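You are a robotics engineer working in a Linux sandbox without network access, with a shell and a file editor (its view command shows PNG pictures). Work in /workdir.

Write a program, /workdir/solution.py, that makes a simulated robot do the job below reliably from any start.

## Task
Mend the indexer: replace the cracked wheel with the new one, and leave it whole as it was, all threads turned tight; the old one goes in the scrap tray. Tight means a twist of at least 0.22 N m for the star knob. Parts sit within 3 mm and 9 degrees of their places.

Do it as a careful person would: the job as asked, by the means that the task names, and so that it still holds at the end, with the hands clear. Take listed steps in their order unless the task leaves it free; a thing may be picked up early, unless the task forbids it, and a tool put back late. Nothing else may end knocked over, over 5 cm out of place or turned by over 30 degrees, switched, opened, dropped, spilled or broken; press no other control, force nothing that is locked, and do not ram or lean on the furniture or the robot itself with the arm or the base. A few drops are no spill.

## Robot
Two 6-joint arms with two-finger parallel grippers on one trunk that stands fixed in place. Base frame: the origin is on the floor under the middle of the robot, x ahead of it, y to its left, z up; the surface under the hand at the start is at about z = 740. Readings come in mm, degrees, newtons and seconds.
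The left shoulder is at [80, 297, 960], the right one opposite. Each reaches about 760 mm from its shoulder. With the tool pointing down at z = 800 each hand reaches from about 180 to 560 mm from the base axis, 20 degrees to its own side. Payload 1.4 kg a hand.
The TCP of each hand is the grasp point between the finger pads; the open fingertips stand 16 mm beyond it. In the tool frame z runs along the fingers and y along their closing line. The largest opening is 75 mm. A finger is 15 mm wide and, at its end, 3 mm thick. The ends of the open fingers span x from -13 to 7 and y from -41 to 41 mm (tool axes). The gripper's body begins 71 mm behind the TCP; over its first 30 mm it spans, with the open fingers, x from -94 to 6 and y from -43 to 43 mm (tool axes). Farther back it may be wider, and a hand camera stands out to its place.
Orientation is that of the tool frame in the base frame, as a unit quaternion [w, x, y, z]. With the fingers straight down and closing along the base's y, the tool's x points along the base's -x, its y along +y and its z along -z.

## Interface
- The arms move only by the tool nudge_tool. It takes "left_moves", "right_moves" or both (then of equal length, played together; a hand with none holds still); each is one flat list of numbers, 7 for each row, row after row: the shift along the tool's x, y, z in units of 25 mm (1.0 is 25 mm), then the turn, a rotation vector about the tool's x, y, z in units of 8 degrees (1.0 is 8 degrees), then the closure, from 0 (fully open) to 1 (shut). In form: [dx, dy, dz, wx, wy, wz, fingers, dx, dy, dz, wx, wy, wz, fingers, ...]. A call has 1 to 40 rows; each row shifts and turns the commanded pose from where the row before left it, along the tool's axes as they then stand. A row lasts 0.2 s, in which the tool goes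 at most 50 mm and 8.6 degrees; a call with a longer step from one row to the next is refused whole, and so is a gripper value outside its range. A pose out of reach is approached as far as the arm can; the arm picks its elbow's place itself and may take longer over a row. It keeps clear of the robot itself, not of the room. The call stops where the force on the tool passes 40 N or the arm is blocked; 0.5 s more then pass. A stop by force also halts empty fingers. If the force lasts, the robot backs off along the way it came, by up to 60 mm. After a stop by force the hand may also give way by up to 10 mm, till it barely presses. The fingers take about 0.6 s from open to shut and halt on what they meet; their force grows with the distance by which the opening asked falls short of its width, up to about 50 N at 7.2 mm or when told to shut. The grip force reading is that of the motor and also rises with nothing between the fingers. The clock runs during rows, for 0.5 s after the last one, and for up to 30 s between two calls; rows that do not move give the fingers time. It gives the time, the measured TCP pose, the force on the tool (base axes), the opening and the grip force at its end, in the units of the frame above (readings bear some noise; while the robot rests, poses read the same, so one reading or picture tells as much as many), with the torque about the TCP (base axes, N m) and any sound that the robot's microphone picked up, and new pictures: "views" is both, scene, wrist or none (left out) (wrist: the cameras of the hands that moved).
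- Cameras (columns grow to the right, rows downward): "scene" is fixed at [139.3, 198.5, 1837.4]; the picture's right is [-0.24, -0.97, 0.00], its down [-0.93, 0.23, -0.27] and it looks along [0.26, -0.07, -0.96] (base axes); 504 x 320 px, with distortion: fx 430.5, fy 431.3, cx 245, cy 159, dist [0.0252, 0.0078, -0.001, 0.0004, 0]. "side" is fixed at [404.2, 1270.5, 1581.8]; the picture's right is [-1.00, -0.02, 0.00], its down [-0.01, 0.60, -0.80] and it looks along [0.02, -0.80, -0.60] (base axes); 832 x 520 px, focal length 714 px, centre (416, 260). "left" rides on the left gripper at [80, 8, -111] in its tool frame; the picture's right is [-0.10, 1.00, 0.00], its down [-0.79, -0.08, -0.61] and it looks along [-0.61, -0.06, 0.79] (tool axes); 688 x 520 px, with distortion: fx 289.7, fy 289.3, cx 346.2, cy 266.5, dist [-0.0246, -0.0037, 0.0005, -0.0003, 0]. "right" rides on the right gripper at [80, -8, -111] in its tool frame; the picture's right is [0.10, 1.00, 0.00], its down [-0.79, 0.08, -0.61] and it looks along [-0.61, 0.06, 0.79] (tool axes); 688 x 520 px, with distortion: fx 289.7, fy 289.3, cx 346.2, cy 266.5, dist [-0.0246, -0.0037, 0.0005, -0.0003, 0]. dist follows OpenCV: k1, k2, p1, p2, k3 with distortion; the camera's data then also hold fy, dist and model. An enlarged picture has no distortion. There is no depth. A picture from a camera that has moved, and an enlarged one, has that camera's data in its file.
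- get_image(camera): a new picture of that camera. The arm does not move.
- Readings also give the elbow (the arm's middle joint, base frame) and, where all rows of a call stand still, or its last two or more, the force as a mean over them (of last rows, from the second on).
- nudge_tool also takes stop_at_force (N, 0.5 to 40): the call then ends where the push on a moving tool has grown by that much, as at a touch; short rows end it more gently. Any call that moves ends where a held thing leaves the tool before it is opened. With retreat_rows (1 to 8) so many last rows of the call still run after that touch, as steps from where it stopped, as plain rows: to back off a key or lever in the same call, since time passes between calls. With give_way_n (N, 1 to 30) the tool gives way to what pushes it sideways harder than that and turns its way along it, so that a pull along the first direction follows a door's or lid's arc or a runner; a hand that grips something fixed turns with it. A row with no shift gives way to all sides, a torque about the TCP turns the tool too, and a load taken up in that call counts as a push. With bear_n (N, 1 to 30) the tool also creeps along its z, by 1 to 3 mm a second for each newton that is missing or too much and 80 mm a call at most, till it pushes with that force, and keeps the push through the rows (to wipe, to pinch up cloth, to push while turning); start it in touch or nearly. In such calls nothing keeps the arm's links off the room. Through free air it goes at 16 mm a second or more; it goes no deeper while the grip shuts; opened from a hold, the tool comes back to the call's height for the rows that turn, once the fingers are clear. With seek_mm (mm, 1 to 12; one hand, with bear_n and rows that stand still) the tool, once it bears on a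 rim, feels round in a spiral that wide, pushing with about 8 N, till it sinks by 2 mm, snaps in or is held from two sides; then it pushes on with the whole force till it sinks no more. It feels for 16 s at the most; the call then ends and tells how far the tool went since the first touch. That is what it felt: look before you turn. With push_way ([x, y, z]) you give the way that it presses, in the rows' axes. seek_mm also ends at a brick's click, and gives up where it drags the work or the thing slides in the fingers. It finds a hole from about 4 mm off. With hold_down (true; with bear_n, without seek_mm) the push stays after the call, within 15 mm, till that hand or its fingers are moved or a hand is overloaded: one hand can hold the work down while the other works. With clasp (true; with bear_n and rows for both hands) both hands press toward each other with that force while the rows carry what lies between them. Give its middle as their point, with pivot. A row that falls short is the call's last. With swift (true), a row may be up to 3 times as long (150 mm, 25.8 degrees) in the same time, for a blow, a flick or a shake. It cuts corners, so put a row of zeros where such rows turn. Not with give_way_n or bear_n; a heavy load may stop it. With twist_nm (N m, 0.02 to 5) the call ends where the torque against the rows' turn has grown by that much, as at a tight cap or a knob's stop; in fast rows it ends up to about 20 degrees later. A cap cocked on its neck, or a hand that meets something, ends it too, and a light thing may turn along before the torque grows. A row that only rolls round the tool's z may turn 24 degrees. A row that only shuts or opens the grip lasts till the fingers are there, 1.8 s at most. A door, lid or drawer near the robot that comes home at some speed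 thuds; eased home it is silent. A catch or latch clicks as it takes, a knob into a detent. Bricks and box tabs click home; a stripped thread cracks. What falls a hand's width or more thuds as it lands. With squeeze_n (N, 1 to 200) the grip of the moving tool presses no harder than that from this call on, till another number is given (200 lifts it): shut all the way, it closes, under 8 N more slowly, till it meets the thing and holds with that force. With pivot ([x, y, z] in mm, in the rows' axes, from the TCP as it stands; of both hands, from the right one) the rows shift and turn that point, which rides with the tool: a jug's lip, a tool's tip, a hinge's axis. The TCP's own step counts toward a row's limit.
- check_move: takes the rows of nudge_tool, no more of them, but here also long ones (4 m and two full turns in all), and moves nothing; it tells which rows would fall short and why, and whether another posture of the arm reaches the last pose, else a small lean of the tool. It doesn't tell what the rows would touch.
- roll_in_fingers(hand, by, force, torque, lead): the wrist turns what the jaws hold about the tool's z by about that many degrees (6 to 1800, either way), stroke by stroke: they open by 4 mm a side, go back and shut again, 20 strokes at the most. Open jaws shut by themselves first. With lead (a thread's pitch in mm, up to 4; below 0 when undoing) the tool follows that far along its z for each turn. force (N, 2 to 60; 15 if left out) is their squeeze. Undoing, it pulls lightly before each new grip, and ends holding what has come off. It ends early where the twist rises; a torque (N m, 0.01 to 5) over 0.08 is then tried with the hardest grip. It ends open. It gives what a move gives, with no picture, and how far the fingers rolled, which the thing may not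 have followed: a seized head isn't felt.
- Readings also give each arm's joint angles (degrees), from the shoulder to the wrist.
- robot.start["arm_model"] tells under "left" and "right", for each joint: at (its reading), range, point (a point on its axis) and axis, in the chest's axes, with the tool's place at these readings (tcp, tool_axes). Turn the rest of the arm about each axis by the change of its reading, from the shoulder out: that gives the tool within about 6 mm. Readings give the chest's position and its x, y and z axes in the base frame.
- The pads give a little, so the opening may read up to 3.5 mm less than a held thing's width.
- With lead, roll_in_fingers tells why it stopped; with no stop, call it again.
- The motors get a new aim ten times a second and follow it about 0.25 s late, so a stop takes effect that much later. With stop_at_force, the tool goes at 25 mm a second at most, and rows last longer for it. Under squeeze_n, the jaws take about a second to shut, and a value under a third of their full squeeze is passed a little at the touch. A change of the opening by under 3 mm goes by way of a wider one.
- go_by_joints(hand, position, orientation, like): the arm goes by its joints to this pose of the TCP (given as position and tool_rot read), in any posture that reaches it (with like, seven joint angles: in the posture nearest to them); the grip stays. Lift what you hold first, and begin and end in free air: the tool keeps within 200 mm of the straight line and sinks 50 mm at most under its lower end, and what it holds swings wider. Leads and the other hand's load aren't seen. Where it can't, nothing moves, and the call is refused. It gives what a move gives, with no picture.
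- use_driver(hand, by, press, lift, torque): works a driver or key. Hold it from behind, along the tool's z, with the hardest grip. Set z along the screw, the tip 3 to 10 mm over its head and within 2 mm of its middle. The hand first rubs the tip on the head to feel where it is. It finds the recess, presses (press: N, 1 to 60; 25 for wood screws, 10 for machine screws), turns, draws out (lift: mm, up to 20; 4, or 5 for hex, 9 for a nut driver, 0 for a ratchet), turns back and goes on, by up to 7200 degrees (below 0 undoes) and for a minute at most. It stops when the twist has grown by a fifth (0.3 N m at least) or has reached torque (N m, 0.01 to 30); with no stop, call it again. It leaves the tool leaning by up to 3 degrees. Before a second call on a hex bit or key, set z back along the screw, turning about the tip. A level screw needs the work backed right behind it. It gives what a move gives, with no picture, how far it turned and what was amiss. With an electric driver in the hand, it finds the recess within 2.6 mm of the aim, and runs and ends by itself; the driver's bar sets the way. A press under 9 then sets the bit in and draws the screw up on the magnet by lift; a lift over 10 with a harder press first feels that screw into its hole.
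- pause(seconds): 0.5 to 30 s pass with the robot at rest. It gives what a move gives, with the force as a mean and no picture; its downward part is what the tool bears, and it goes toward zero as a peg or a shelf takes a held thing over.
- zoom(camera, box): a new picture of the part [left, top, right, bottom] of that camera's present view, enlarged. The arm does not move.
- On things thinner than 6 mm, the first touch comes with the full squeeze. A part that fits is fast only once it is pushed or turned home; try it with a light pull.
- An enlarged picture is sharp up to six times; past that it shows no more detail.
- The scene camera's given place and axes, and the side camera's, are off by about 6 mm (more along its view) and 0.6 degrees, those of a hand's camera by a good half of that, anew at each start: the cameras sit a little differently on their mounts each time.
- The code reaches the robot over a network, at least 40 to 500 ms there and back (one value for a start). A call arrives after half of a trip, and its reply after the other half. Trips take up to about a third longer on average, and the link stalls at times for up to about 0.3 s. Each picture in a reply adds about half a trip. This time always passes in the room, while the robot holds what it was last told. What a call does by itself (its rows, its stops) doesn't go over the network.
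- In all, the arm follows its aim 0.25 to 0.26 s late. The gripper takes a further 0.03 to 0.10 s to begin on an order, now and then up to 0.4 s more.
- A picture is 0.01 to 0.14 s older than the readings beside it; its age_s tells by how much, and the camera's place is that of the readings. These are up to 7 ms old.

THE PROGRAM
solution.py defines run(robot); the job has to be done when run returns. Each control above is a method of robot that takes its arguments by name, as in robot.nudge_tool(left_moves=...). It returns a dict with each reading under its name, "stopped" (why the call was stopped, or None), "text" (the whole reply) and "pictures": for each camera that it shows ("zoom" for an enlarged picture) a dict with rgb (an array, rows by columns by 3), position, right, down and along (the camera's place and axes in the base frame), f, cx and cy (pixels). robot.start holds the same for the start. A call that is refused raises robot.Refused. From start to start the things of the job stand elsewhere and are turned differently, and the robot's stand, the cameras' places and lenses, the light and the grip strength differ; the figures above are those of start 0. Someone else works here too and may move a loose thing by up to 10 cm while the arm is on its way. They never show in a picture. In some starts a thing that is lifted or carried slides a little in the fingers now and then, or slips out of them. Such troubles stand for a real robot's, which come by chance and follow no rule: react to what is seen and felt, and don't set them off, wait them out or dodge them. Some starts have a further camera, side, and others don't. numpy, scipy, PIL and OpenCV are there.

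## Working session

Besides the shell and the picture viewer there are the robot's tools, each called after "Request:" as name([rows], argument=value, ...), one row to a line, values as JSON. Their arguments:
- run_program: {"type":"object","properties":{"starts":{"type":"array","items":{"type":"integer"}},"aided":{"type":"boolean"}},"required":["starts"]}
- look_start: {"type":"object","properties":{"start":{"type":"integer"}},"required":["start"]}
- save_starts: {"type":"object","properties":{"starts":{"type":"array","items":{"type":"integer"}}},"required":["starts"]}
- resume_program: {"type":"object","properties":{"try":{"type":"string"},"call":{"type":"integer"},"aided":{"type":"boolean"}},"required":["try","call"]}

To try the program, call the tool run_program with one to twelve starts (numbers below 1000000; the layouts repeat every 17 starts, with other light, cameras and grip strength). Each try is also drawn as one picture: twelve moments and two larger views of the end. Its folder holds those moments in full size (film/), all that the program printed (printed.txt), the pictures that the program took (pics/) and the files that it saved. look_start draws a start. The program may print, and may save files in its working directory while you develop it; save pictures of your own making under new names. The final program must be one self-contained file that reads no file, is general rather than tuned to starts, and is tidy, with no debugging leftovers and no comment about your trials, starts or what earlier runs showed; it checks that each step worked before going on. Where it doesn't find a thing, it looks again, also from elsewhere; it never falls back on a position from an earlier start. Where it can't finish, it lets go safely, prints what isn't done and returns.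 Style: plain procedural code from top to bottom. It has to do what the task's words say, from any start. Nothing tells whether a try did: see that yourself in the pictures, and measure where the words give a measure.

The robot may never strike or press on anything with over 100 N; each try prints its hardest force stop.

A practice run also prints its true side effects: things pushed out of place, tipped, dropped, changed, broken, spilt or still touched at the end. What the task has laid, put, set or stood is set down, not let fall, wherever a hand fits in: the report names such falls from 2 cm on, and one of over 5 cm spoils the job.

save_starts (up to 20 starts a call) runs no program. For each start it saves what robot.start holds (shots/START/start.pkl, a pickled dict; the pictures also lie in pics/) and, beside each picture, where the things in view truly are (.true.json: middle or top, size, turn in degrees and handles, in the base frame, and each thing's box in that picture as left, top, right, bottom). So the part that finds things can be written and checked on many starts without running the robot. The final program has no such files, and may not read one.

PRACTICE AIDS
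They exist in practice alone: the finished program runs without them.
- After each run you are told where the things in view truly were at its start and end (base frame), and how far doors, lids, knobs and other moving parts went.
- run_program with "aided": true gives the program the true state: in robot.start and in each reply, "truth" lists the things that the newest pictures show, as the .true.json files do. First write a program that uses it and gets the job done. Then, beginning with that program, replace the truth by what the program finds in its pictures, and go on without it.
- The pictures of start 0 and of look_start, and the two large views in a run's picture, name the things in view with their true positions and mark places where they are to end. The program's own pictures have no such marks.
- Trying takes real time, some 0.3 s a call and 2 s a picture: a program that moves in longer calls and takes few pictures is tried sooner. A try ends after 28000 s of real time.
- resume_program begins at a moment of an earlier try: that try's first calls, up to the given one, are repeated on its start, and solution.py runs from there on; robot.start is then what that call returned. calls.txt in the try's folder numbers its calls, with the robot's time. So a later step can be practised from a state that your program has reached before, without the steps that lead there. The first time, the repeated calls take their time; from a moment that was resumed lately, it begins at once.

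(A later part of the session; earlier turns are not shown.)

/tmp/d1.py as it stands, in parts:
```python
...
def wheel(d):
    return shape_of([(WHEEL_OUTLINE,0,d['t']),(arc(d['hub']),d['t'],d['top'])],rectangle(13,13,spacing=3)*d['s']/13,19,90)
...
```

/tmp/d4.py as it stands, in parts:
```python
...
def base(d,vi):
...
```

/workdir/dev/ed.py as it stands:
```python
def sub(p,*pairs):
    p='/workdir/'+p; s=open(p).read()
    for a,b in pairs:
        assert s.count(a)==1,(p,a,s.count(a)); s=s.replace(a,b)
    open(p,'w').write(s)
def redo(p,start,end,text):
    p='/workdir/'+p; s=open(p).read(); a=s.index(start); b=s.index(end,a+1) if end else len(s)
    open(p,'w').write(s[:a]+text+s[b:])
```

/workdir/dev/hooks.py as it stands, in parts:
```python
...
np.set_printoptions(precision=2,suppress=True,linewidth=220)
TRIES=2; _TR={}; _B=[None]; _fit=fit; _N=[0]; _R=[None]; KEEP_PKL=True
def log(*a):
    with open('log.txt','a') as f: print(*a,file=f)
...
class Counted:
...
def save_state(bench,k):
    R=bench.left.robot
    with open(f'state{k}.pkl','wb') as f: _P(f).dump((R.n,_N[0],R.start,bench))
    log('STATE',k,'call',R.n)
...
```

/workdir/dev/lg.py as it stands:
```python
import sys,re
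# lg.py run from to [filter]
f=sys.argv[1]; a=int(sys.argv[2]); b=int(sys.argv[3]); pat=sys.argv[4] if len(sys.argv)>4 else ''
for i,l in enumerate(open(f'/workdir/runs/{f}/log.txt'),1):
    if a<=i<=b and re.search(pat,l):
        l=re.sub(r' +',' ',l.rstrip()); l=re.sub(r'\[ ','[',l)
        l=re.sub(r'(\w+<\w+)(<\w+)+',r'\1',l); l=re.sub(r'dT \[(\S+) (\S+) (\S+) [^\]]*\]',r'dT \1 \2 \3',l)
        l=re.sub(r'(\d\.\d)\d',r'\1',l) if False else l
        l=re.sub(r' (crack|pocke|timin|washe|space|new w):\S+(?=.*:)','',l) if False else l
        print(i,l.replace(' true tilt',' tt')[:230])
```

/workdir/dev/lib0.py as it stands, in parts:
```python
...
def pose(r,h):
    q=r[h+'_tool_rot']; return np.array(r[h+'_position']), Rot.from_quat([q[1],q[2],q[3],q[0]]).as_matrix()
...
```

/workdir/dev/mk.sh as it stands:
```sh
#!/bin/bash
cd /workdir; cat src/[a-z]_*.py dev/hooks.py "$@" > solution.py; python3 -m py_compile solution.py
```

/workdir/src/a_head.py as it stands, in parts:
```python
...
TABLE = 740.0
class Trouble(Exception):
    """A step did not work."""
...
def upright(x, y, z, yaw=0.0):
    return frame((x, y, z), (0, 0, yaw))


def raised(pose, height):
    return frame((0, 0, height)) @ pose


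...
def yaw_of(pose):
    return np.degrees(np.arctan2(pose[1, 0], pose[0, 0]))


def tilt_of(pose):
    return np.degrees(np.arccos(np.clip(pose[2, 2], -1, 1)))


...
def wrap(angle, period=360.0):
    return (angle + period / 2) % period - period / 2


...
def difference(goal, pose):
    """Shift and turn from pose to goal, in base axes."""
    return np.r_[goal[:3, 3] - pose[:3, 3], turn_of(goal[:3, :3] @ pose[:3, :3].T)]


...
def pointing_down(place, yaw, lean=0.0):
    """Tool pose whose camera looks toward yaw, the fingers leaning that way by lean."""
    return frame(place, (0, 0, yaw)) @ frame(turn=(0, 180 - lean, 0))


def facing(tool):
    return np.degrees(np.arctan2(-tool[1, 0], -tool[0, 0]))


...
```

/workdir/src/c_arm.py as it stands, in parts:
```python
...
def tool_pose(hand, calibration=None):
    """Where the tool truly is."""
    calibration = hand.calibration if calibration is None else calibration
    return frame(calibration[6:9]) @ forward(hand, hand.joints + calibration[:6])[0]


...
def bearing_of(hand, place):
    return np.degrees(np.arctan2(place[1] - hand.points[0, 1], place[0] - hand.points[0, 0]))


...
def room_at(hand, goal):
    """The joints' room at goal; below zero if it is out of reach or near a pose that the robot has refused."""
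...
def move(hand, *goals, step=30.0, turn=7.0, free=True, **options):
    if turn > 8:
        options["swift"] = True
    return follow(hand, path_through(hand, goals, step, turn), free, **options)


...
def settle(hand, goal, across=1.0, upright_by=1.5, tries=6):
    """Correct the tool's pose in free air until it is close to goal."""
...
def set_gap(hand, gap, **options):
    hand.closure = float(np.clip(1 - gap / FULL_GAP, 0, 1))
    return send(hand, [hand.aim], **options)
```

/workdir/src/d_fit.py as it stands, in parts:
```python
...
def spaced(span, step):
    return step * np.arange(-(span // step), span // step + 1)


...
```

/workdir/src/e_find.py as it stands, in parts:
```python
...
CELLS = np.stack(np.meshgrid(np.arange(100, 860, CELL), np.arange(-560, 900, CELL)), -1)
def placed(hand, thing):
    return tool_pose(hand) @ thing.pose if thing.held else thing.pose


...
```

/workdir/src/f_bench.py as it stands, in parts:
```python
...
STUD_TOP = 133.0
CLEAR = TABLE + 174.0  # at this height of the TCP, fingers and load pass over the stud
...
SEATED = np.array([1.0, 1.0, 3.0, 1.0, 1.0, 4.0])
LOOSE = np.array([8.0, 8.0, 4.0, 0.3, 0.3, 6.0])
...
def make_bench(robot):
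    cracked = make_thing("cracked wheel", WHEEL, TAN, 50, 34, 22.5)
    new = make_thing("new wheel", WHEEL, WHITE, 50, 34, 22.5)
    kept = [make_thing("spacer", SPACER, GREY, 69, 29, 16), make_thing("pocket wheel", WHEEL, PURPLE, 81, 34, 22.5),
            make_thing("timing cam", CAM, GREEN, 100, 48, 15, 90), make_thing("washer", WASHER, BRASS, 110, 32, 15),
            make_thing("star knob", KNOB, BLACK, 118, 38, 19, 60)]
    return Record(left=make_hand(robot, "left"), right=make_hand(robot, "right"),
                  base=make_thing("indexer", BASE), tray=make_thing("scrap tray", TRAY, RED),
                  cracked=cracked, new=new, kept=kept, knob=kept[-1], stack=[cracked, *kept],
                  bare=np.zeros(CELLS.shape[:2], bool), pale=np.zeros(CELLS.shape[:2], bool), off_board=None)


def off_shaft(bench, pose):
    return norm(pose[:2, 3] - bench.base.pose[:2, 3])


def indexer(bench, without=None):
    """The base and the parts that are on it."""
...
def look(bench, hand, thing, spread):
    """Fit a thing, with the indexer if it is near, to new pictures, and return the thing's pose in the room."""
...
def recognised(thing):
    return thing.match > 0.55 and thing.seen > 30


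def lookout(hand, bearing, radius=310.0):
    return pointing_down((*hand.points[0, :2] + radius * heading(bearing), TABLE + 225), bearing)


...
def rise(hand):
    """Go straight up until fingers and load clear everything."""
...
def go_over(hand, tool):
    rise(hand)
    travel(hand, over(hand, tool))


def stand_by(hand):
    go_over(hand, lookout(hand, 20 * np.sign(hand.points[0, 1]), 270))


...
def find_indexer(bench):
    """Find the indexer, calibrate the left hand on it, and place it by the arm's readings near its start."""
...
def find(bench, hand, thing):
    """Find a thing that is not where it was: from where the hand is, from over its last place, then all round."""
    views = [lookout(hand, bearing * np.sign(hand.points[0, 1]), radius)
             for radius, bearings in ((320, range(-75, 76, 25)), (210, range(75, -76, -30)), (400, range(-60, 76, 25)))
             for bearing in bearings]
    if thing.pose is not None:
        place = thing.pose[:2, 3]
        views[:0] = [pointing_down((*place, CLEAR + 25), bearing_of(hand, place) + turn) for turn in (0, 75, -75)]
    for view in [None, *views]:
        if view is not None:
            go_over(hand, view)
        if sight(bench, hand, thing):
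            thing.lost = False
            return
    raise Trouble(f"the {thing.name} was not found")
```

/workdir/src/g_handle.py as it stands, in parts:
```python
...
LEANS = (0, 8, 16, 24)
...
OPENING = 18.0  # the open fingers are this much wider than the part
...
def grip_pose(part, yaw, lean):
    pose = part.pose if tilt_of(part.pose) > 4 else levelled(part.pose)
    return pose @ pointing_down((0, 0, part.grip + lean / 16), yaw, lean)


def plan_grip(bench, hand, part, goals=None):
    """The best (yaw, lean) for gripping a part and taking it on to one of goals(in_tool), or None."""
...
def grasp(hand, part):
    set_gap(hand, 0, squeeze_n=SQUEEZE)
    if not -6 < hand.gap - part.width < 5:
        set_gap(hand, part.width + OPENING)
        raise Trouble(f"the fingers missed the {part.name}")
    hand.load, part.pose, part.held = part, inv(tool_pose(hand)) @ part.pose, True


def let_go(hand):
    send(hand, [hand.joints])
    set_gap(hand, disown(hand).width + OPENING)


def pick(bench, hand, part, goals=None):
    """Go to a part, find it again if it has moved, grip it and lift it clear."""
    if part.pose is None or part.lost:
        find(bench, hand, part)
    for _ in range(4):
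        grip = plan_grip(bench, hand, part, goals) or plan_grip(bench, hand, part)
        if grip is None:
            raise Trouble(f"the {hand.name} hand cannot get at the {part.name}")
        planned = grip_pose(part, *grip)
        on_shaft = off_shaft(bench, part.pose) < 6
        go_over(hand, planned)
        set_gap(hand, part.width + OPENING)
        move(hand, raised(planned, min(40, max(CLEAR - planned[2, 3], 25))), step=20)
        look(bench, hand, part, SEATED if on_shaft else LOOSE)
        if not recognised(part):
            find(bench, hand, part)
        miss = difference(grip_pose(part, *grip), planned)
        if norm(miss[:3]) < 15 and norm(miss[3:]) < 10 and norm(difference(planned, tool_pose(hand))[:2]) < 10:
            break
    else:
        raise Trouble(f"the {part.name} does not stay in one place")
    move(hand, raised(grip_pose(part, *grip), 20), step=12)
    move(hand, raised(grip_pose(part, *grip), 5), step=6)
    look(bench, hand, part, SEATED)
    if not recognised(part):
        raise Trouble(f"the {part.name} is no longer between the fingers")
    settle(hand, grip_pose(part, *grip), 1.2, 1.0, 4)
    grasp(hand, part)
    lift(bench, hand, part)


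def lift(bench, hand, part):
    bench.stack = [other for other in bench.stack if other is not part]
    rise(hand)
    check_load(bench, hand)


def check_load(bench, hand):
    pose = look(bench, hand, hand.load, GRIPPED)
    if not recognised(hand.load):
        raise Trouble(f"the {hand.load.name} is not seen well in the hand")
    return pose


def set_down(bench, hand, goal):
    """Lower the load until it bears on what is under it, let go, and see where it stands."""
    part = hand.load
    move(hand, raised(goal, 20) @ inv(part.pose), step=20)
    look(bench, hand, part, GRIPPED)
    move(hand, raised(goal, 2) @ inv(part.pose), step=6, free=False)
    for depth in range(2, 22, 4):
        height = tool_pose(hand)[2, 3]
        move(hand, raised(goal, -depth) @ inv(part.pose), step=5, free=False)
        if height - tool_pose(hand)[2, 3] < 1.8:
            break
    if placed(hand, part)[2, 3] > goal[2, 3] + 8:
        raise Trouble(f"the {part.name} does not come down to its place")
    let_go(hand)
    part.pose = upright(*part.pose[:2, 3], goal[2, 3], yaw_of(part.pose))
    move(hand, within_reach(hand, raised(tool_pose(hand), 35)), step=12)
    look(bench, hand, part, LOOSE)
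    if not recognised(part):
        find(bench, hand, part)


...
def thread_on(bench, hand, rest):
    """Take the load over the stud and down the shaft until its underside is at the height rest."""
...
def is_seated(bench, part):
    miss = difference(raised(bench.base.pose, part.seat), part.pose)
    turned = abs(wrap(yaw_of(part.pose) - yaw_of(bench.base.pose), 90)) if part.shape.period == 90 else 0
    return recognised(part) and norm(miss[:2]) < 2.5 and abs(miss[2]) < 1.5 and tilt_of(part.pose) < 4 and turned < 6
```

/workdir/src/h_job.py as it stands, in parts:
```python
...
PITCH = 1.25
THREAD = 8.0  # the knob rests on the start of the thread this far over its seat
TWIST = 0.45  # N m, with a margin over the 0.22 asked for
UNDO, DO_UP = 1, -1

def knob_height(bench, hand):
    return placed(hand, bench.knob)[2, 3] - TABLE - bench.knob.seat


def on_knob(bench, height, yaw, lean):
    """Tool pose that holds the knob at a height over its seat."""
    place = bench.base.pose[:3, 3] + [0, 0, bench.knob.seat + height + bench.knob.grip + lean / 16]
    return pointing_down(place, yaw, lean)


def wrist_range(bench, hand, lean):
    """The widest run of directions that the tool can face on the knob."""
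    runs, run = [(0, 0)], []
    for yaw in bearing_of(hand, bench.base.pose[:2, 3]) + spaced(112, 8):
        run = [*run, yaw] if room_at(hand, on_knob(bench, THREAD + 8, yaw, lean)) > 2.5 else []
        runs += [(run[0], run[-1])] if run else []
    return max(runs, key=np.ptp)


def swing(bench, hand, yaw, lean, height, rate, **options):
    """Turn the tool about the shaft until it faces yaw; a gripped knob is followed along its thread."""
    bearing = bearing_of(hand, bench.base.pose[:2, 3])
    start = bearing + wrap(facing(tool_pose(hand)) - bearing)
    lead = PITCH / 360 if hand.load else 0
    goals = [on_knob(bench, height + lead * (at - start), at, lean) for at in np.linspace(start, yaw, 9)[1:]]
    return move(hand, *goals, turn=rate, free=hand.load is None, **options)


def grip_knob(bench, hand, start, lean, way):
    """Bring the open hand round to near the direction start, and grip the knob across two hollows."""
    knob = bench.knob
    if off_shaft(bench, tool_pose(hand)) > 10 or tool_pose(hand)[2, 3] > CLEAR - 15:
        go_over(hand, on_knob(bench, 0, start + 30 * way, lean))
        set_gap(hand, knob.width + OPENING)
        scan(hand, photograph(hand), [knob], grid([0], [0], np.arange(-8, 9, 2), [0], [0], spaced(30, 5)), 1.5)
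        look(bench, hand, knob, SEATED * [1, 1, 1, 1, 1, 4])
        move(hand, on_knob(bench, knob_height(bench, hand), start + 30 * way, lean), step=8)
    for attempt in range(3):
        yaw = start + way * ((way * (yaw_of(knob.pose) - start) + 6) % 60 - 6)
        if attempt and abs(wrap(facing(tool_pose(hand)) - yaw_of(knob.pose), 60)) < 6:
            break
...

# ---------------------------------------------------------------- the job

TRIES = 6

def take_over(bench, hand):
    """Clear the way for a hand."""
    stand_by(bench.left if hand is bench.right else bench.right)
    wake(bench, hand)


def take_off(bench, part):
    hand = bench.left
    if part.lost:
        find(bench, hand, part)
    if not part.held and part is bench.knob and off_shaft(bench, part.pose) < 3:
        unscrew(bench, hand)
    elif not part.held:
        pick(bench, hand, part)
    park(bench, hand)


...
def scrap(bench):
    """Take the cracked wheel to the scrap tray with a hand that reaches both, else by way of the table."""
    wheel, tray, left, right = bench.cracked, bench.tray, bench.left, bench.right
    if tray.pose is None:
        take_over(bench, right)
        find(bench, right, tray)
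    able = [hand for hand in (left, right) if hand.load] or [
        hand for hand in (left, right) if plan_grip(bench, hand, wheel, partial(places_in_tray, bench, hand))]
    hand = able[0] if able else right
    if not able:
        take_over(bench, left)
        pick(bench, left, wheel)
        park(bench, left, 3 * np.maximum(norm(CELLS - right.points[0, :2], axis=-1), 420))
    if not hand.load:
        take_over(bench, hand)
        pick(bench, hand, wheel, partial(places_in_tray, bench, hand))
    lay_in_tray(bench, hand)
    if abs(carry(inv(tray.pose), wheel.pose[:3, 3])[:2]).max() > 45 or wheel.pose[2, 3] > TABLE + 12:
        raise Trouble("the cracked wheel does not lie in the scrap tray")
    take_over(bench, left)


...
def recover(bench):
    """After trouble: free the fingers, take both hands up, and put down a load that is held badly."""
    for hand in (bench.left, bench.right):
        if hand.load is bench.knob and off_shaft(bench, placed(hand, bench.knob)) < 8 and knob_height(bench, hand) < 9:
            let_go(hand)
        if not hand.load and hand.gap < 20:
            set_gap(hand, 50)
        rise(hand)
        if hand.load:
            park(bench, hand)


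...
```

```bash
cd /workdir && python3 - <<'E'
import sys; sys.path.insert(0,'dev')
from ed import *
sub('src/f_bench.py',
 ('TAN, 50, 34, 22.5','TAN, 50, 34, 24.5'),('WHITE, 50, 34, 22.5','WHITE, 50, 34, 24.5'),
 ('GREY, 69, 29, 16)','GREY, 69, 29, 17.5)'),('PURPLE, 81, 34, 22.5','PURPLE, 81, 34, 24.5'),
 ('GREEN, 100, 48, 15, 90)','GREEN, 100, 48, 17, 90)'),('BRASS, 110, 32, 15)','BRASS, 110, 32, 18)'),
 ('BLACK, 118, 38, 19, 60)','BLACK, 118, 41, 19)'))
redo('src/g_handle.py','def pick(bench','def check_load','''def pick(bench, hand, part, goals=None):
    """Go to a part, grip it and lift it clear."""
    for _ in range(4):
        grip = plan_grip(bench, hand, part, goals) or plan_grip(bench, hand, part)
        if grip is None:
            raise Trouble(f"the {hand.name} hand cannot get at the {part.name}")
        planned = grip_pose(part, *grip)
        go_over(hand, planned)
        set_gap(hand, part.width + OPENING)
        move(hand, raised(planned, min(40, max(CLEAR - planned[2, 3], 25))), step=20)
        look_for(bench, hand, part, SEATED if off_shaft(bench, part.pose) < 6 else LOOSE)
        miss = difference(grip_pose(part, *grip), planned)
        if norm(miss[:3]) < 15 and norm(miss[3:]) < 10:
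            break
    else:
        raise Trouble(f"the {part.name} does not stay in one place")
    move(hand, raised(grip_pose(part, *grip), 20), step=12)
    move(hand, raised(grip_pose(part, *grip), 5), step=6)
    look_for(bench, hand, part, SEATED)
    settle(hand, grip_pose(part, *grip), 1.2, 1.0, 4)
    grasp(hand, part)
    lift(bench, hand, part)


def lift(bench, hand, part):
    """Take the load up; off the shaft, with too light a pull to lift the indexer."""
    tool = tool_pose(hand)
    if off_shaft(bench, tool) < 12:
        move(hand, raised(tool, STUD_TOP + TABLE + 6 - placed(hand, part)[2, 3]), step=5, free=False, stop_at_force=13)
        if hand.reply["stopped"]:
            let_go(hand)
            raise Trouble(f"the {part.name} does not come off the shaft")
    bench.stack = [other for other in bench.stack if other is not part]
    rise(hand)
    check_load(bench, hand)


''')
sub('src/g_handle.py',('''    look(bench, hand, part, LOOSE)
    if not recognised(part):
        find(bench, hand, part)
''','''    look(bench, hand, part, LOOSE)
    if not recognised(part):
        find(bench, hand, part)
'''))
sub('src/f_bench.py',('''def lookout(hand''','''def look_for(bench, hand, thing, spread):
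    look(bench, hand, thing, spread)
    if not recognised(thing):
        thing.lost = True
        raise Trouble(f"the {thing.name} is not where it was")


def lookout(hand'''),
('''    """Find a thing that is not where it was: from where the hand is, from over its last place, then all round."""
''','''    """Find a thing that is not where it was: from where the hand is, from over its last place, then all round."""
'''))
redo('src/h_job.py','def knob_height','# ---------------------------------------------------------------- the job','''def knob_height(bench, hand):
    return placed(hand, bench.knob)[2, 3] - TABLE - bench.knob.seat


def on_stud(bench, hand):
    """Whether the knob is down on the stud, where its thread may have taken."""
    knob = placed(hand, bench.knob)
    return off_shaft(bench, knob) < 5 and tilt_of(knob) < 8 and -3 < knob_height(bench, hand) < THREAD + 2.5


def on_knob(bench, height, yaw, lean):
    """Tool pose that holds the knob at a height over its seat."""
    place = bench.base.pose[:3, 3] + [0, 0, bench.knob.seat + height + bench.knob.grip + lean / 16]
    return pointing_down(place, yaw, lean)


def wrist_range(bench, hand, lean):
    """The widest run of directions that the tool can face on the knob."""
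    runs, run = [(0, 0)], []
    for yaw in bearing_of(hand, bench.base.pose[:2, 3]) + spaced(112, 8):
        run = [*run, yaw] if room_at(hand, on_knob(bench, THREAD + 8, yaw, lean)) > 2.5 else []
        runs += [(run[0], run[-1])] if run else []
    return max(runs, key=np.ptp)


def stroke_plan(bench, hand, way):
    """The lean of the tool, and the directions that it faces at the start and the end of a stroke."""
    lean = max(LEANS, key=lambda lean: min(np.ptp(wrist_range(bench, hand, lean)), 240) - 6 * lean)
    return (lean, *wrist_range(bench, hand, lean)[::way])


def turns_to(bench, hand, yaw):
    """Steps of a turn about the shaft, from the way that the tool faces to yaw, through the wrist's middle."""
    bearing = bearing_of(hand, bench.base.pose[:2, 3])
    return np.linspace(0, yaw - bearing - wrap(facing(tool_pose(hand)) - bearing), 13)[1:]


def grip_knob(bench, hand, yaw, lean):
    """Bring the open hand round to face yaw, grip the knob, and return its height over its seat."""
    knob = bench.knob
    if off_shaft(bench, tool_pose(hand)) > 10 or tool_pose(hand)[2, 3] > CLEAR - 15:
        go_over(hand, on_knob(bench, 0, yaw, lean))
        set_gap(hand, knob.width + OPENING)
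        look_for(bench, hand, knob, SEATED * [1, 1, 1, 1, 1, 4])
        move(hand, on_knob(bench, knob_height(bench, hand), yaw, lean), step=8)
    else:
        height, start = knob_height(bench, hand), facing(tool_pose(hand))
        move(hand, *[on_knob(bench, height, start + by, lean) for by in turns_to(bench, hand, yaw)], turn=20)
    knob.pose = upright(*bench.base.pose[:2, 3], knob.pose[2, 3], yaw_of(knob.pose))
    look_for(bench, hand, knob, SEATED * [1, 1, 1, 1, 1, 2])
    height = knob_height(bench, hand)
    settle(hand, on_knob(bench, height, yaw, lean), 2.0, 2.0, 2)
    grasp(hand, knob)
    return height


def turn_knob(bench, hand, yaw, push, rate, **options):
    """Turn the gripped knob along its thread, aiming push lower, until the tool faces yaw."""
    knob = placed(hand, bench.knob)
    goals = [upright(*bench.base.pose[:2, 3], knob[2, 3] - push + PITCH * by / 360, yaw_of(knob) + by)
             for by in turns_to(bench, hand, yaw)]
    return move(hand, *[goal @ inv(bench.knob.pose) for goal in goals], turn=rate, free=False, **options)


def unscrew(bench, hand):
    """Turn the knob, stroke by stroke, until a light pull takes it off."""
    lean, start, end = stroke_plan(bench, hand, UNDO)
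    for _ in range(30):
        height = grip_knob(bench, hand, start, lean)
        turn_knob(bench, hand, end, -0.5, 18)
        if height > THREAD - 2.2:
            before = tool_pose(hand)
            move(hand, raised(before, 8), step=5, free=False)
            if tool_pose(hand)[2, 3] - before[2, 3] > 3:
                return lift(bench, hand, bench.knob)
        let_go(hand)
    raise Trouble("the knob does not come off")


def start_thread(bench, hand):
    """Set the knob on the stud and give it a first turn, so that the thread takes."""
    thread_on(bench, hand, bench.knob.seat + THREAD)
    turn_knob(bench, hand, wrist_range(bench, hand, 180 - tilt_of(bench.knob.pose))[0], 3, 7, twist_nm=TWIST)
    let_go(hand)


def tighten(bench):
    """Turn the knob down, stroke by stroke, until it resists on its seat."""
    hand = bench.left
    lean, start, end = stroke_plan(bench, hand, DO_UP)
    for _ in range(30):
        height = grip_knob(bench, hand, start, lean)
        reply = turn_knob(bench, hand, end, 3 if height > THREAD - 1.5 else 1, 4 if height < 2 else 14, twist_nm=TWIST)
        let_go(hand)
        if reply["stopped"] and height < 2:
            return rise(hand)
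    raise Trouble("the knob does not get tight")


''')
sub('src/h_job.py',
('''    if not part.held and part is bench.knob and off_shaft(bench, part.pose) < 3:''','''    if not part.held and part is bench.knob and on_stud(bench, hand):'''),
('''    if not able:
        take_over(bench, left)
''','''    if not able:
        take_over(bench, left)
'''),
('''    if tray.pose is None:
        take_over(bench, right)
        find(bench, right, tray)
''','''    if tray.pose is None:
        take_over(bench, right)
        find(bench, right, tray)
    if wheel.lost:
        hand = min((left, right), key=lambda hand: norm(wheel.pose[:2, 3] - hand.points[0, :2]))
        take_over(bench, hand)
        find(bench, hand, wheel)
'''),
('''    if part.lost:
        find(bench, hand, part)
    if part.held or part.pose is None or not is_seated(bench, part):
''','''    if part.lost or part.pose is None:
        find(bench, hand, part)
    if part.held or not (on_stud(bench, hand) if part is bench.knob else is_seated(bench, part)):
'''),
('''        if hand.load is bench.knob and off_shaft(bench, placed(hand, bench.knob)) < 8 and knob_height(bench, hand) < 9:
''','''        if hand.load is bench.knob and on_stud(bench, hand):
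'''),
('TRIES = 6','TRIES = 8'))
E
cat > dev/knob1.py <<'E'
import os
TRIES=3
def run(robot):
    bench=make_bench(Counted(robot)); _B[0]=bench; hand=bench.left; knob=bench.knob; R=hand.robot
    n=int(os.getcwd().split('start')[-1])
    stand_by(bench.right); find_indexer(bench); bench.off_board=np.full(CELLS.shape[:2],300,np.float32)
    save_state(bench,1)
    if n<34:
        unscrew(bench,hand); save_state(bench,2)
        start_thread(bench,hand); bench.stack.append(knob); save_state(bench,3)
    else:
        lean,start,end=stroke_plan(bench,hand,UNDO)
        grip_knob(bench,hand,start,lean)
        for k in range(8):
            turn_knob(bench,hand,start+3*(k+1),0,3); log('   pause',R.pause(seconds=0.5)['left_ft_torque'])
        turn_knob(bench,hand,end,0,18); let_go(hand)
    tighten(bench); save_state(bench,4)
    lean,start,end=stroke_plan(bench,hand,DO_UP)
    for tw in ((0.3,0.45,0.6,0.8,1.1) if n>=34 else (0.45,)):
        grip_knob(bench,hand,start-40,lean)
        log('   pause0',R.pause(seconds=1)['left_ft_torque'],'twist',tw, _TR['star knob'][1])
        turn_knob(bench,hand,start-100,0,3,twist_nm=tw)
        log('   pause1',R.pause(seconds=1)['left_ft_torque'])
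        let_go(hand)
    grip_knob(bench,hand,start-90,lean); log(_TR['star knob'][1],_TR['indexer base'][1])
    if n<34:
        for k in range(8):
            turn_knob(bench,hand,start-90+2*(k+1),0,2); log('   pause',R.pause(seconds=0.5)['left_ft_torque'])
    let_go(hand); rise(hand)
E
sed -i 's/^TRIES=2; /TRIES=4; /' dev/hooks.py; dev/mk.sh dev/knob1.py
```

```text
(no output)
```

Request:
run_program(starts=[0,7,13,34,42], aided=true)

```text
start 0: the program crashed; ended at 233 s after 127 calls; force stops 0; side effects: sw knob is still touched; picture: runs/017_start0/film.png
truly, at the start (base frame, mm): indexer base middle [424.0, 162.0, 806.0], turned -104.0 degrees; new wheel middle [401.0, 530.0, 753.0], turned -135.0 degrees; pocket wheel middle [424.0, 162.0, 830.0], turned -104.0 degrees; timing cam middle [424.0, 162.0, 845.0], turned -104.0 degrees; clamp washer middle [424.0, 162.0, 854.0], turned -104.0 degrees; star knob middle [424.0, 162.0, 867.0], turned -104.0 degrees; cracked wheel middle [424.0, 162.0, 799.0], turned -104.0 degrees; scrap tray top [449.0, -80.0, 744.0], turned -88.0 degrees; scrap tray middle [449.0, -80.0, 754.0], turned -88.0 degrees; spares tray middle [426.0, 502.0, 745.0], turned -100.0 degrees
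truly, at the end (base frame, mm): indexer base middle [424.0, 162.0, 806.0], turned -104.0 degrees; new wheel middle [401.0, 530.0, 753.0], turned -135.0 degrees; pocket wheel middle [424.0, 162.0, 830.0], turned -103.0 degrees; timing cam middle [424.0, 162.0, 845.0], turned -103.0 degrees; clamp washer middle [424.0, 162.0, 854.0], turned -103.0 degrees; star knob middle [425.0, 160.0, 883.0], turned -136.0 degrees; cracked wheel middle [424.0, 162.0, 799.0], turned -104.0 degrees; scrap tray top [449.0, -80.0, 744.0], turned -88.0 degrees; scrap tray middle [449.0, -80.0, 754.0], turned -88.0 degrees; indexer leaflet middle [717.0, 188.0, 873.0], turned -108.0 degrees; spares tray middle [426.0, 502.0, 745.0], turned -100.0 degrees
Traceback (most recent call last):
  File "solution.py", line 1588, in run
    start_thread(bench,hand); bench.stack.append(knob); save_state(bench,3)
    ~~~~~~~~~~~~^^^^^^^^^^^^
  File "solution.py", line 1335, in start_thread
    thread_on(bench, hand, bench.knob.seat + THREAD)
    ~~~~~~~~~^^^^^^^^^^^^^^^^^^^^^^^^^^^^^^^^^^^^^^^
  File "solution.py", line 1233, in thread_on
    slide_down(bench, hand, raised(foot, max(rest, 127)), 2.5, 1)
    ~~~~~~~~~~^^^^^^^^^^^^^^^^^^^^^^^^^^^^^^^^^^^^^^^^^^^^^^^^^^^
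  File "solution.py", line 1221, in slide_down
    raise Trouble(f"the {part.name} sticks on the shaft")
<run_path>.Trouble: the star knob sticks on the shaft

start 7: the program crashed; ended at 461 s after 216 calls; force stops 0; side effects: none; picture: runs/017_start7/film.png
truly, at the start (base frame, mm): indexer base middle [382.0, 173.0, 806.0], turned -67.0 degrees; new wheel middle [513.0, 410.0, 753.0], turned -85.0 degrees; pocket wheel middle [382.0, 173.0, 830.0], turned -67.0 degrees; timing cam middle [382.0, 173.0, 845.0], turned -67.0 degrees; clamp washer middle [382.0, 173.0, 854.0], turned -67.0 degrees; star knob middle [382.0, 173.0, 867.0], turned -67.0 degrees; cracked wheel middle [382.0, 173.0, 799.0], turned -67.0 degrees; scrap tray top [453.0, -140.0, 744.0], turned -83.0 degrees; scrap tray middle [453.0, -140.0, 754.0], turned -83.0 degrees; spares tray middle [505.0, 409.0, 745.0], turned -85.0 degrees
truly, at the end (base frame, mm): indexer base middle [382.0, 173.0, 806.0], turned -67.0 degrees; new wheel middle [513.0, 410.0, 753.0], turned -85.0 degrees; pocket wheel middle [382.0, 173.0, 830.0], turned -69.0 degrees; timing cam middle [382.0, 173.0, 844.0], turned -72.0 degrees; clamp washer middle [382.0, 173.0, 853.0], turned -75.0 degrees; star knob middle [382.0, 173.0, 867.0], turned 119.0 degrees; cracked wheel middle [382.0, 173.0, 799.0], turned -67.0 degrees; scrap tray top [453.0, -140.0, 744.0], turned -83.0 degrees; spares tray middle [505.0, 409.0, 745.0], turned -85.0 degrees; scrap tray middle [453.0, -140.0, 754.0], turned -83.0 degrees; indexer leaflet middle [794.0, 181.0, 873.0], turned -89.0 degrees
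Traceback (most recent call last):
  File "solution.py", line 1603, in run
    grip_knob(bench,hand,start-90,lean); log(_TR['star knob'][1],_TR['indexer base'][1])
    ~~~~~~~~~^^^^^^^^^^^^^^^^^^^^^^^^^^
  File "solution.py", line 1303, in grip_knob
    look_for(bench, hand, knob, SEATED * [1, 1, 1, 1, 1, 2])
    ~~~~~~~~^^^^^^^^^^^^^^^^^^^^^^^^^^^^^^^^^^^^^^^^^^^^^^^^
  File "solution.py", line 826, in look_for
    look(bench, hand, thing, spread)
    ~~~~^^^^^^^^^^^^^^^^^^^^^^^^^^^^
  File "solution.py", line 817, in look
    raise Trouble("the indexer is not seen where it should be")
<run_path>.Trouble: the indexer is not seen where it should be

start 13: the program crashed; ended at 448 s after 201 calls; force stops 0; side effects: none; picture: runs/017_start13/film.png
truly, at the start (base frame, mm): indexer base middle [358.0, 26.0, 806.0], turned -141.0 degrees; new wheel middle [351.0, 265.0, 753.0], turned 15.0 degrees; pocket wheel middle [358.0, 26.0, 830.0], turned -141.0 degrees; timing cam middle [358.0, 26.0, 845.0], turned -141.0 degrees; clamp washer middle [358.0, 26.0, 854.0], turned -141.0 degrees; star knob middle [358.0, 26.0, 867.0], turned -141.0 degrees; cracked wheel middle [358.0, 26.0, 799.0], turned -141.0 degrees; scrap tray top [406.0, -250.0, 744.0], turned -79.0 degrees; scrap tray middle [406.0, -250.0, 754.0], turned -79.0 degrees; spares tray middle [384.0, 263.0, 745.0], turned -78.0 degrees; indexer leaflet middle [664.0, -6.0, 873.0], turned -88.0 degrees
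truly, at the end (base frame, mm): indexer base middle [358.0, 26.0, 806.0], turned -141.0 degrees; new wheel middle [351.0, 265.0, 753.0], turned 15.0 degrees; pocket wheel middle [358.0, 26.0, 830.0], turned -145.0 degrees; timing cam middle [358.0, 26.0, 844.0], turned -147.0 degrees; clamp washer middle [358.0, 26.0, 853.0], turned -150.0 degrees; star knob middle [358.0, 26.0, 867.0], turned 45.0 degrees; cracked wheel middle [358.0, 26.0, 799.0], turned -142.0 degrees; scrap tray top [406.0, -250.0, 744.0], turned -79.0 degrees; scrap tray middle [406.0, -250.0, 754.0], turned -79.0 degrees; spares tray middle [384.0, 263.0, 745.0], turned -78.0 degrees; indexer leaflet middle [664.0, -6.0, 873.0], turned -88.0 degrees
Traceback (most recent call last):
  File "solution.py", line 1598, in run
    grip_knob(bench,hand,start-40,lean)
    ~~~~~~~~~^^^^^^^^^^^^^^^^^^^^^^^^^^
  File "solution.py", line 1297, in grip_knob
    look_for(bench, hand, knob, SEATED * [1, 1, 1, 1, 1, 4])
    ~~~~~~~~^^^^^^^^^^^^^^^^^^^^^^^^^^^^^^^^^^^^^^^^^^^^^^^^
  File "solution.py", line 829, in look_for
    raise Trouble(f"the {thing.name} is not where it was")
<run_path>.Trouble: the star knob is not where it was

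start 34: the program crashed; ended at 171 s after 96 calls; force stops 0; side effects: sw knob is still touched; picture: runs/017_start34/film.png
truly, at the start (base frame, mm): indexer base middle [424.0, 162.0, 806.0], turned -104.0 degrees; new wheel middle [401.0, 530.0, 753.0], turned -135.0 degrees; pocket wheel middle [424.0, 162.0, 830.0], turned -104.0 degrees; timing cam middle [424.0, 162.0, 845.0], turned -104.0 degrees; clamp washer middle [424.0, 162.0, 854.0], turned -104.0 degrees; star knob middle [424.0, 162.0, 867.0], turned -104.0 degrees; cracked wheel middle [424.0, 162.0, 799.0], turned -104.0 degrees; scrap tray top [449.0, -80.0, 744.0], turned -88.0 degrees; scrap tray middle [449.0, -80.0, 754.0], turned -88.0 degrees; spares tray middle [426.0, 502.0, 745.0], turned -100.0 degrees
truly, at the end (base frame, mm): indexer base middle [424.0, 162.0, 806.0], turned -104.0 degrees; new wheel middle [401.0, 530.0, 753.0], turned -135.0 degrees; pocket wheel middle [424.0, 162.0, 830.0], turned -106.0 degrees; timing cam middle [424.0, 162.0, 844.0], turned -108.0 degrees; clamp washer middle [424.0, 162.0, 853.0], turned -111.0 degrees; star knob middle [424.0, 162.0, 867.0], turned 129.0 degrees; cracked wheel middle [424.0, 162.0, 799.0], turned -104.0 degrees; scrap tray top [449.0, -80.0, 744.0], turned -88.0 degrees; scrap tray middle [449.0, -80.0, 754.0], turned -88.0 degrees; indexer leaflet middle [717.0, 188.0, 873.0], turned -108.0 degrees; spares tray middle [426.0, 502.0, 745.0], turned -100.0 degrees
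Traceback (most recent call last):
  File "solution.py", line 1600, in run
    turn_knob(bench,hand,start-100,0,3,twist_nm=tw)
    ~~~~~~~~~^^^^^^^^^^^^^^^^^^^^^^^^^^^^^^^^^^^^^^
  File "solution.py", line 1315, in turn_knob
    return move(hand, *[goal @ inv(bench.knob.pose) for goal in goals], turn=rate, free=False, **options)
  File "solution.py", line 370, in move
    return follow(hand, path_through(hand, goals, step, turn), free, **options)
  File "solution.py", line 336, in follow
    reply = send(hand, aims, **options)
  File "solution.py", line 1530, in send
    try: return _send(hand,aims,**o)
                ~~~~~^^^^^^^^^^^^^^^
  File "solution.py", line 315, in send
    raise Trouble(f"the {disown(hand).name} slipped out of the {hand.name} hand")
<run_path>.Trouble: the star knob slipped out of the left hand

start 42: the program crashed; ended at 135 s after 55 calls; force stops 0; side effects: none; picture: runs/017_start42/film.png
truly, at the start (base frame, mm): indexer base middle [481.0, 110.0, 806.0], turned -124.0 degrees; new wheel middle [571.0, 470.0, 753.0], turned -77.0 degrees; pocket wheel middle [481.0, 110.0, 830.0], turned -124.0 degrees; timing cam middle [481.0, 110.0, 845.0], turned -124.0 degrees; clamp washer middle [481.0, 110.0, 854.0], turned -124.0 degrees; star knob middle [481.0, 110.0, 867.0], turned -124.0 degrees; cracked wheel middle [481.0, 110.0, 799.0], turned -124.0 degrees; scrap tray top [550.0, -134.0, 744.0], turned -73.0 degrees; scrap tray middle [550.0, -134.0, 754.0], turned -73.0 degrees
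truly, at the end (base frame, mm): indexer base middle [481.0, 110.0, 806.0], turned -124.0 degrees; new wheel middle [571.0, 470.0, 753.0], turned -77.0 degrees; pocket wheel middle [481.0, 110.0, 830.0], turned -127.0 degrees; timing cam middle [481.0, 110.0, 844.0], turned -129.0 degrees; clamp washer middle [481.0, 111.0, 853.0], turned -131.0 degrees; star knob middle [481.0, 110.0, 867.0], turned 108.0 degrees; cracked wheel middle [481.0, 110.0, 799.0], turned -124.0 degrees; scrap tray top [550.0, -134.0, 744.0], turned -73.0 degrees; scrap tray middle [550.0, -134.0, 754.0], turned -73.0 degrees; indexer leaflet middle [853.0, 78.0, 873.0], turned -69.0 degrees; spares tray middle [572.0, 478.0, 745.0], turned -55.0 degrees
Traceback (most recent call last):
  File "solution.py", line 1595, in run
    tighten(bench); save_state(bench,4)
    ~~~~~~~^^^^^^^
  File "solution.py", line 1346, in tighten
    reply = turn_knob(bench, hand, end, 3 if height > THREAD - 1.5 else 1, 4 if height < 2 else 14, twist_nm=TWIST)
  File "solution.py", line 1315, in turn_knob
    return move(hand, *[goal @ inv(bench.knob.pose) for goal in goals], turn=rate, free=False, **options)
  File "solution.py", line 370, in move
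    return follow(hand, path_through(hand, goals, step, turn), free, **options)
  File "solution.py", line 336, in follow
    reply = send(hand, aims, **options)
  File "solution.py", line 1530, in send
    try: return _send(hand,aims,**o)
                ~~~~~^^^^^^^^^^^^^^^
  File "solution.py", line 315, in send
    raise Trouble(f"the {disown(hand).name} slipped out of the {hand.name} hand")
<run_path>.Trouble: the star knob slipped out of the left hand
```

```bash
cd /workdir; python3 dev/lg.py 017_start34 18 200 | sed -E 's/ (index|crack|pocke|timin|washe):[0-9.]+\/[0-9]+//g' | cut -c1-230
```

```text
18  fit8 look<look_for dT 0.57 -0.37 -0.45 star :0.89/204 [425.16 161.29 857.42 -103.33 0.13] ERR [-0.1 -0.3 -0.1] -0.3 tt 0
19 c15 t=38.8 l move<grip_knob [425.8 160.8 876.8] yaw -133 lean 0.2 F [1.1, 0.0, 2.1] Tz -0.08 gap 58.9
20  fit9 look<look_for dT 0.46 0.04 1.06 star :0.88/201 [425.14 161.24 857.15 -103.35 0.25] ERR [-0.1 -0.3 -0.3] -0.4 tt 0
21 c18 t=42.0 l set_gap<grasp [425.4 161.4 876.8] yaw -133 lean 0.3 F [0.2, 0.6, 2.9] Tz 0.0 gap 39.7
22 c19 t=43.3 l move<turn_knob [425.5 163. 876.6] yaw -131 lean 0.3 F [-3.8, 2.3, 0.4] Tz -0.1 gap 39.7
23  pause [0.41, 0.4, -0.08]
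24 c21 t=45.6 l move<turn_knob [425.1 161.3 876.9] yaw -128 lean 0.3 F [-5.0, 3.2, -0.1] Tz -0.12 gap 39.7
25  pause [0.05, 0.01, -0.04]
26 c23 t=47.9 l move<turn_knob [425.8 163.2 877. ] yaw -124 lean 0.4 F [-4.9, 1.8, -0.4] Tz -0.12 gap 39.7
27  pause [0.11, 0.02, -0.12]
28 c25 t=50.1 l move<turn_knob [425.2 161.4 876.7] yaw -122 lean 0.3 F [-4.2, 3.3, -0.5] Tz -0.14 gap 39.7
29  pause [0.04, 0.12, -0.08]
30 c27 t=52.5 l move<turn_knob [426.1 163. 876.7] yaw -118 lean 0.4 F [-5.5, 2.5, -0.2] Tz -0.15 gap 39.7
31  pause [0.17, 0.24, -0.1]
32 c29 t=54.8 l move<turn_knob [425.1 161.3 876.9] yaw -116 lean 0.5 F [-4.2, 3.0, 0.3] Tz -0.16 gap 39.7
33  pause [0.16, 0.41, -0.09]
34 c31 t=57.0 l move<turn_knob [425.7 163. 876.9] yaw -113 lean 0.3 F [-5.3, 2.4, -0.7] Tz -0.13 gap 39.7
35  pause [0.04, 0.1, -0.12]
36 c33 t=59.4 l move<turn_knob [425.2 161.3 877.1] yaw -110 lean 0.2 F [-3.1, 4.3, -0.5] Tz -0.12 gap 39.7
37  pause [0.05, 0.1, -0.13]
38 c35 t=63.9 l move<turn_knob [426.2 161.6 878.3] yaw 90 lean 1.0 F [3.5, -0.6, -0.2] Tz -0.07 gap 39.7
39 c36 t=64.7 l let_go [426.2 162.1 877.9] yaw 90 lean 1.1 F [-1.6, -0.5, -0.5] Tz 0.07 gap 39.7
40 c37 t=65.7 l set_gap<let_go [426.6 161.7 878.1] yaw 90 lean 1.0 F [-1.4, 1.2, -1.0] Tz 0.06 gap 58.9
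41 c38 t=67.0 l move<grip_knob [426.8 161.7 878.1] yaw 91 lean 0.4 F [5.2, -0.7, 1.1] Tz -0.03 gap 58.9
42  fit10 look<look_for dT 0.55 0.09 -0.55 star :0.86/196 [425.17 161.62 858.44 119.33 0.29] ERR [-0.1 0.1 -0.1] -0.7 tt 0
43 c41 t=69.6 l move<settle [423. 161.1 874.7] yaw 91 lean 0.3 F [1.9, -0.8, 0.2] Tz 0.07 gap 58.9
44 c42 t=70.6 l move<settle [424.5 161.2 875.8] yaw 91 lean 0.3 F [-3.1, 1.5, -1.9] Tz -0.05 gap 58.9
45 c43 t=72.2 l set_gap<grasp [425. 161.3 875.9] yaw 92 lean 0.1 F [-2.5, -0.4, 0.0] Tz -0.01 gap 39.9
46 c45 t=86.8 l move<turn_knob [425.2 161.3 875.6] yaw -132 lean 0.6 F [5.5, -1.6, 1.1] Tz 0.16 gap 39.9
47 c46 t=87.6 l let_go<tighten [424.7 160.9 875.1] yaw -132 lean 0.5 F [-0.3, 0.5, 0.4] Tz 0.03 gap 39.9
48 c47 t=88.6 l set_gap<let_go [424.8 161.1 875.1] yaw -132 lean 0.5 F [-3.1, 1.6, -1.4] Tz 0.03 gap 58.7
49 c48 t=92.3 l move<grip_knob [426.2 159. 878. ] yaw 91 lean 0.2 F [5.3, -1.7, 0.9] Tz -0.06 gap 58.7
50  fit11 look<look_for dT 0.85 1.49 -0.01 star :0.88/197 [425.23 161.82 857.42 -104.27 0.21] ERR [-0. 0.3 -0.1] -0.3 tt 0
51 c51 t=94.5 l move<settle [426.3 161.5 876. ] yaw 92 lean 0.3 F [3.2, -0.9, 1.9] Tz 0.01 gap 58.7
52 c52 t=95.9 l set_gap<grasp [425.6 161.3 876. ] yaw 92 lean 0.3 F [5.1, -0.6, 3.0] Tz -0.01 gap 39.1
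53 c53 t=109.1 l move<turn_knob [424.5 161.1 875.8] yaw -35 lean 0.1 F [-0.1, 0.1, 0.4] Tz 0.04 gap 39.1 stopped in row 39 (left hand): the torque grew by the amount asked; the commanded pose is now the measured one
54 c54 t=109.9 l let_go<tighten [424.5 161.2 875.8] yaw -35 lean 0.1 F [-0.7, 0.8, 0.1] Tz 0.04 gap 39.1
55 c55 t=110.9 l set_gap<let_go [424.3 161.2 875.8] yaw -35 lean 0.1 F [-1.9, 0.5, -0.8] Tz 0.05 gap 58.7
56 c56 t=112.3 l move<rise [424.9 161.4 912.8] yaw -35 lean 0.2 F [0.2, 0.6, -3.0] Tz 0.03 gap 58.7
57 STATE 4 call 56
58 c57 t=116.9 l travel<go_over [424. 161.2 912.4] yaw 51 lean 0.4 F [5.9, -2.0, 0.8] Tz -0.02 gap 58.7
59 c58 t=117.7 l set_gap<grip_knob [425. 162. 912.3] yaw 51 lean 0.3 F [6.1, -1.8, 1.2] Tz -0.02 gap 58.7
60  fit12 look<look_for dT -0.61 1.01 0.06 star :0.79/181 [425.41 161.57 857.37 129.66 0.21] ERR [0.2 0.1 -0.1] -0.3 tt 0
61 c61 t=121.4 l move<grip_knob [425.3 161.8 876. ] yaw 51 lean 0.1 F [0.5, -0.8, 2.2] Tz 0.01 gap 58.7
62  fit13 look<look_for dT -0.85 -0.2 0.84 star :0.85/194 [425.75 161.88 856.75 129.57 0.44] ERR [0.6 0.4 -0.7] -0.4 tt 0
63 c64 t=124.8 l set_gap<grasp [426.4 162.4 875.5] yaw 51 lean 0.2 F [3.3, -1.6, 5.2] Tz -0.03 gap 38.8
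64  pause0 [0.34, 0.18, 0.0] twist 0.3 {'name': 'star knob', 'centre': [424.0, 162.0, 867.0], 'size': [41.0, 41.0, 19.0], 'yaw': 129.0, 'tilt': 0, 'foot_top_z': [857.0, 877.0]}
65 c66 t=127.8 l move<turn_knob [425.8 160.8 876. ] yaw 50 lean 0.1 F [0.5, 0.3, 1.1] Tz 0.1 gap 38.8 stopped in row 4 (left hand): the torque grew by the amount asked; the commanded pose is now the measured one
66  pause1 [-0.18, -0.17, 0.09]
67 c68 t=130.2 l let_go [425.8 160.8 876. ] yaw 51 lean 0.2 F [1.5, -0.1, 0.3] Tz 0.05 gap 38.8
68 c69 t=131.2 l set_gap<let_go [425.8 161. 876. ] yaw 51 lean 0.2 F [-0.3, 0.3, -0.1] Tz 0.02 gap 59.0
69 c70 t=132.2 l move<grip_knob [423.1 161.7 873.3] yaw 51 lean 0.6 F [5.2, -1.4, -0.1] Tz -0.01 gap 59.0
70  fit14 look<look_for dT -0.12 0.96 -0.75 star :0.86/197 [425.5 161.65 857.63 129.33 0.34] ERR [0.3 0.1 0.1] -0.7 tt 0
71 c73 t=135.0 l move<settle [424. 161.5 875.8] yaw 51 lean 0.2 F [0.4, 0.8, -2.5] Tz 0.07 gap 59.0
72 c74 t=136.4 l set_gap<grasp [424.5 160.9 877.4] yaw 51 lean 0.2 F [2.0, -0.6, -0.1] Tz 0.08 gap 39.5
73  pause0 [-0.09, 0.04, 0.07] twist 0.45 {'name': 'star knob', 'centre': [424.0, 162.0, 867.0], 'size': [41.0, 41.0, 19.0], 'yaw': 129.0, 'tilt': 0, 'foot_top_z': [857.0, 877.0]}
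74 c76 t=139.4 l move<turn_knob [424.8 161.1 876.3] yaw 51 lean 0.1 F [-0.2, -0.1, -0.3] Tz 0.14 gap 39.1 stopped in row 4 (left hand): the torque grew by the amount asked; the commanded pose is now the measured one
75  pause1 [-0.01, -0.07, 0.06]
76 c78 t=142.0 l let_go [424.9 161.2 876.4] yaw 51 lean 0.1 F [0.6, 0.9, 0.5] Tz 0.1 gap 39.1
77 c79 t=143.0 l set_gap<let_go [425. 161.3 876.4] yaw 51 lean 0.1 F [-0.9, -0.5, -0.8] Tz 0.08 gap 58.9
78 c80 t=144.0 l move<grip_knob [425.1 161.5 876.4] yaw 51 lean 0.1 F [1.0, -0.3, 0.4] Tz 0.0 gap 58.9
79  fit15 look<look_for dT 0.24 0.16 0.28 star :0.85/194 [425.44 161.75 857.17 129.33 0.29] ERR [0.2 0.2 -0.3] -0.7 tt 0
80 c83 t=147.0 l set_gap<grasp [425.3 161.7 876.6] yaw 51 lean 0.1 F [0.9, 0.3, 1.0] Tz 0.05 gap 39.2
81  pause0 [0.15, 0.08, 0.02] twist 0.6 {'name': 'star knob', 'centre': [424.0, 162.0, 867.0], 'size': [41.0, 41.0, 19.0], 'yaw': 129.0, 'tilt': 0, 'foot_top_z': [857.0, 877.0]}
82 c85 t=150.1 l move<turn_knob [425.4 161.3 876.7] yaw 50 lean 0.2 F [0.9, -0.2, 0.9] Tz 0.05 gap 39.2 stopped in row 4 (left hand): the torque grew by the amount asked; the commanded pose is now the measured one
83  pause1 [-0.01, 0.04, 0.02]
84 c87 t=152.4 l let_go [425.5 161.4 876.7] yaw 51 lean 0.2 F [1.9, 0.4, 0.4] Tz 0.0 gap 39.2
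85 c88 t=153.4 l set_gap<let_go [426.1 161.3 876.6] yaw 51 lean 0.1 F [1.2, -0.5, 0.7] Tz 0.02 gap 59.1
86 c89 t=154.4 l move<grip_knob [422.8 162.4 873.1] yaw 52 lean 0.6 F [4.7, -2.0, -1.1] Tz -0.04 gap 59.1
87  fit16 look<look_for dT -0.15 -0.16 -0.3 star :0.84/191 [425.39 161.63 857.62 129.51 0.23] ERR [0.2 0.1 0.1] -0.5 tt 0
88 c92 t=157.1 l move<settle [423. 162. 876.1] yaw 51 lean 0.3 F [1.0, 0.1, -2.3] Tz 0.07 gap 59.1
89 c93 t=158.1 l move<settle [425.9 161.6 875.8] yaw 51 lean 0.2 F [-4.9, 1.2, -0.4] Tz 0.02 gap 59.1
90 c94 t=160.4 l set_gap<grasp [425.2 161.5 875.6] yaw 51 lean 0.2 F [-7.8, 2.0, -0.2] Tz 0.1 gap 38.7
91  pause0 [0.06, -0.11, 0.14] twist 0.8 {'name': 'star knob', 'centre': [424.0, 162.0, 867.0], 'size': [41.0, 41.0, 19.0], 'yaw': 129.0, 'tilt': 0, 'foot_top_z': [857.0, 877.0]}
92 TROUBLE the star knob slipped out of the left hand
93 c96 t=171.1 l move<turn_knob [439.3 158.6 876.7] yaw -8 lean 3.6 F [-4.6, 1.5, 0.5] Tz 0.11 gap 32.0
```

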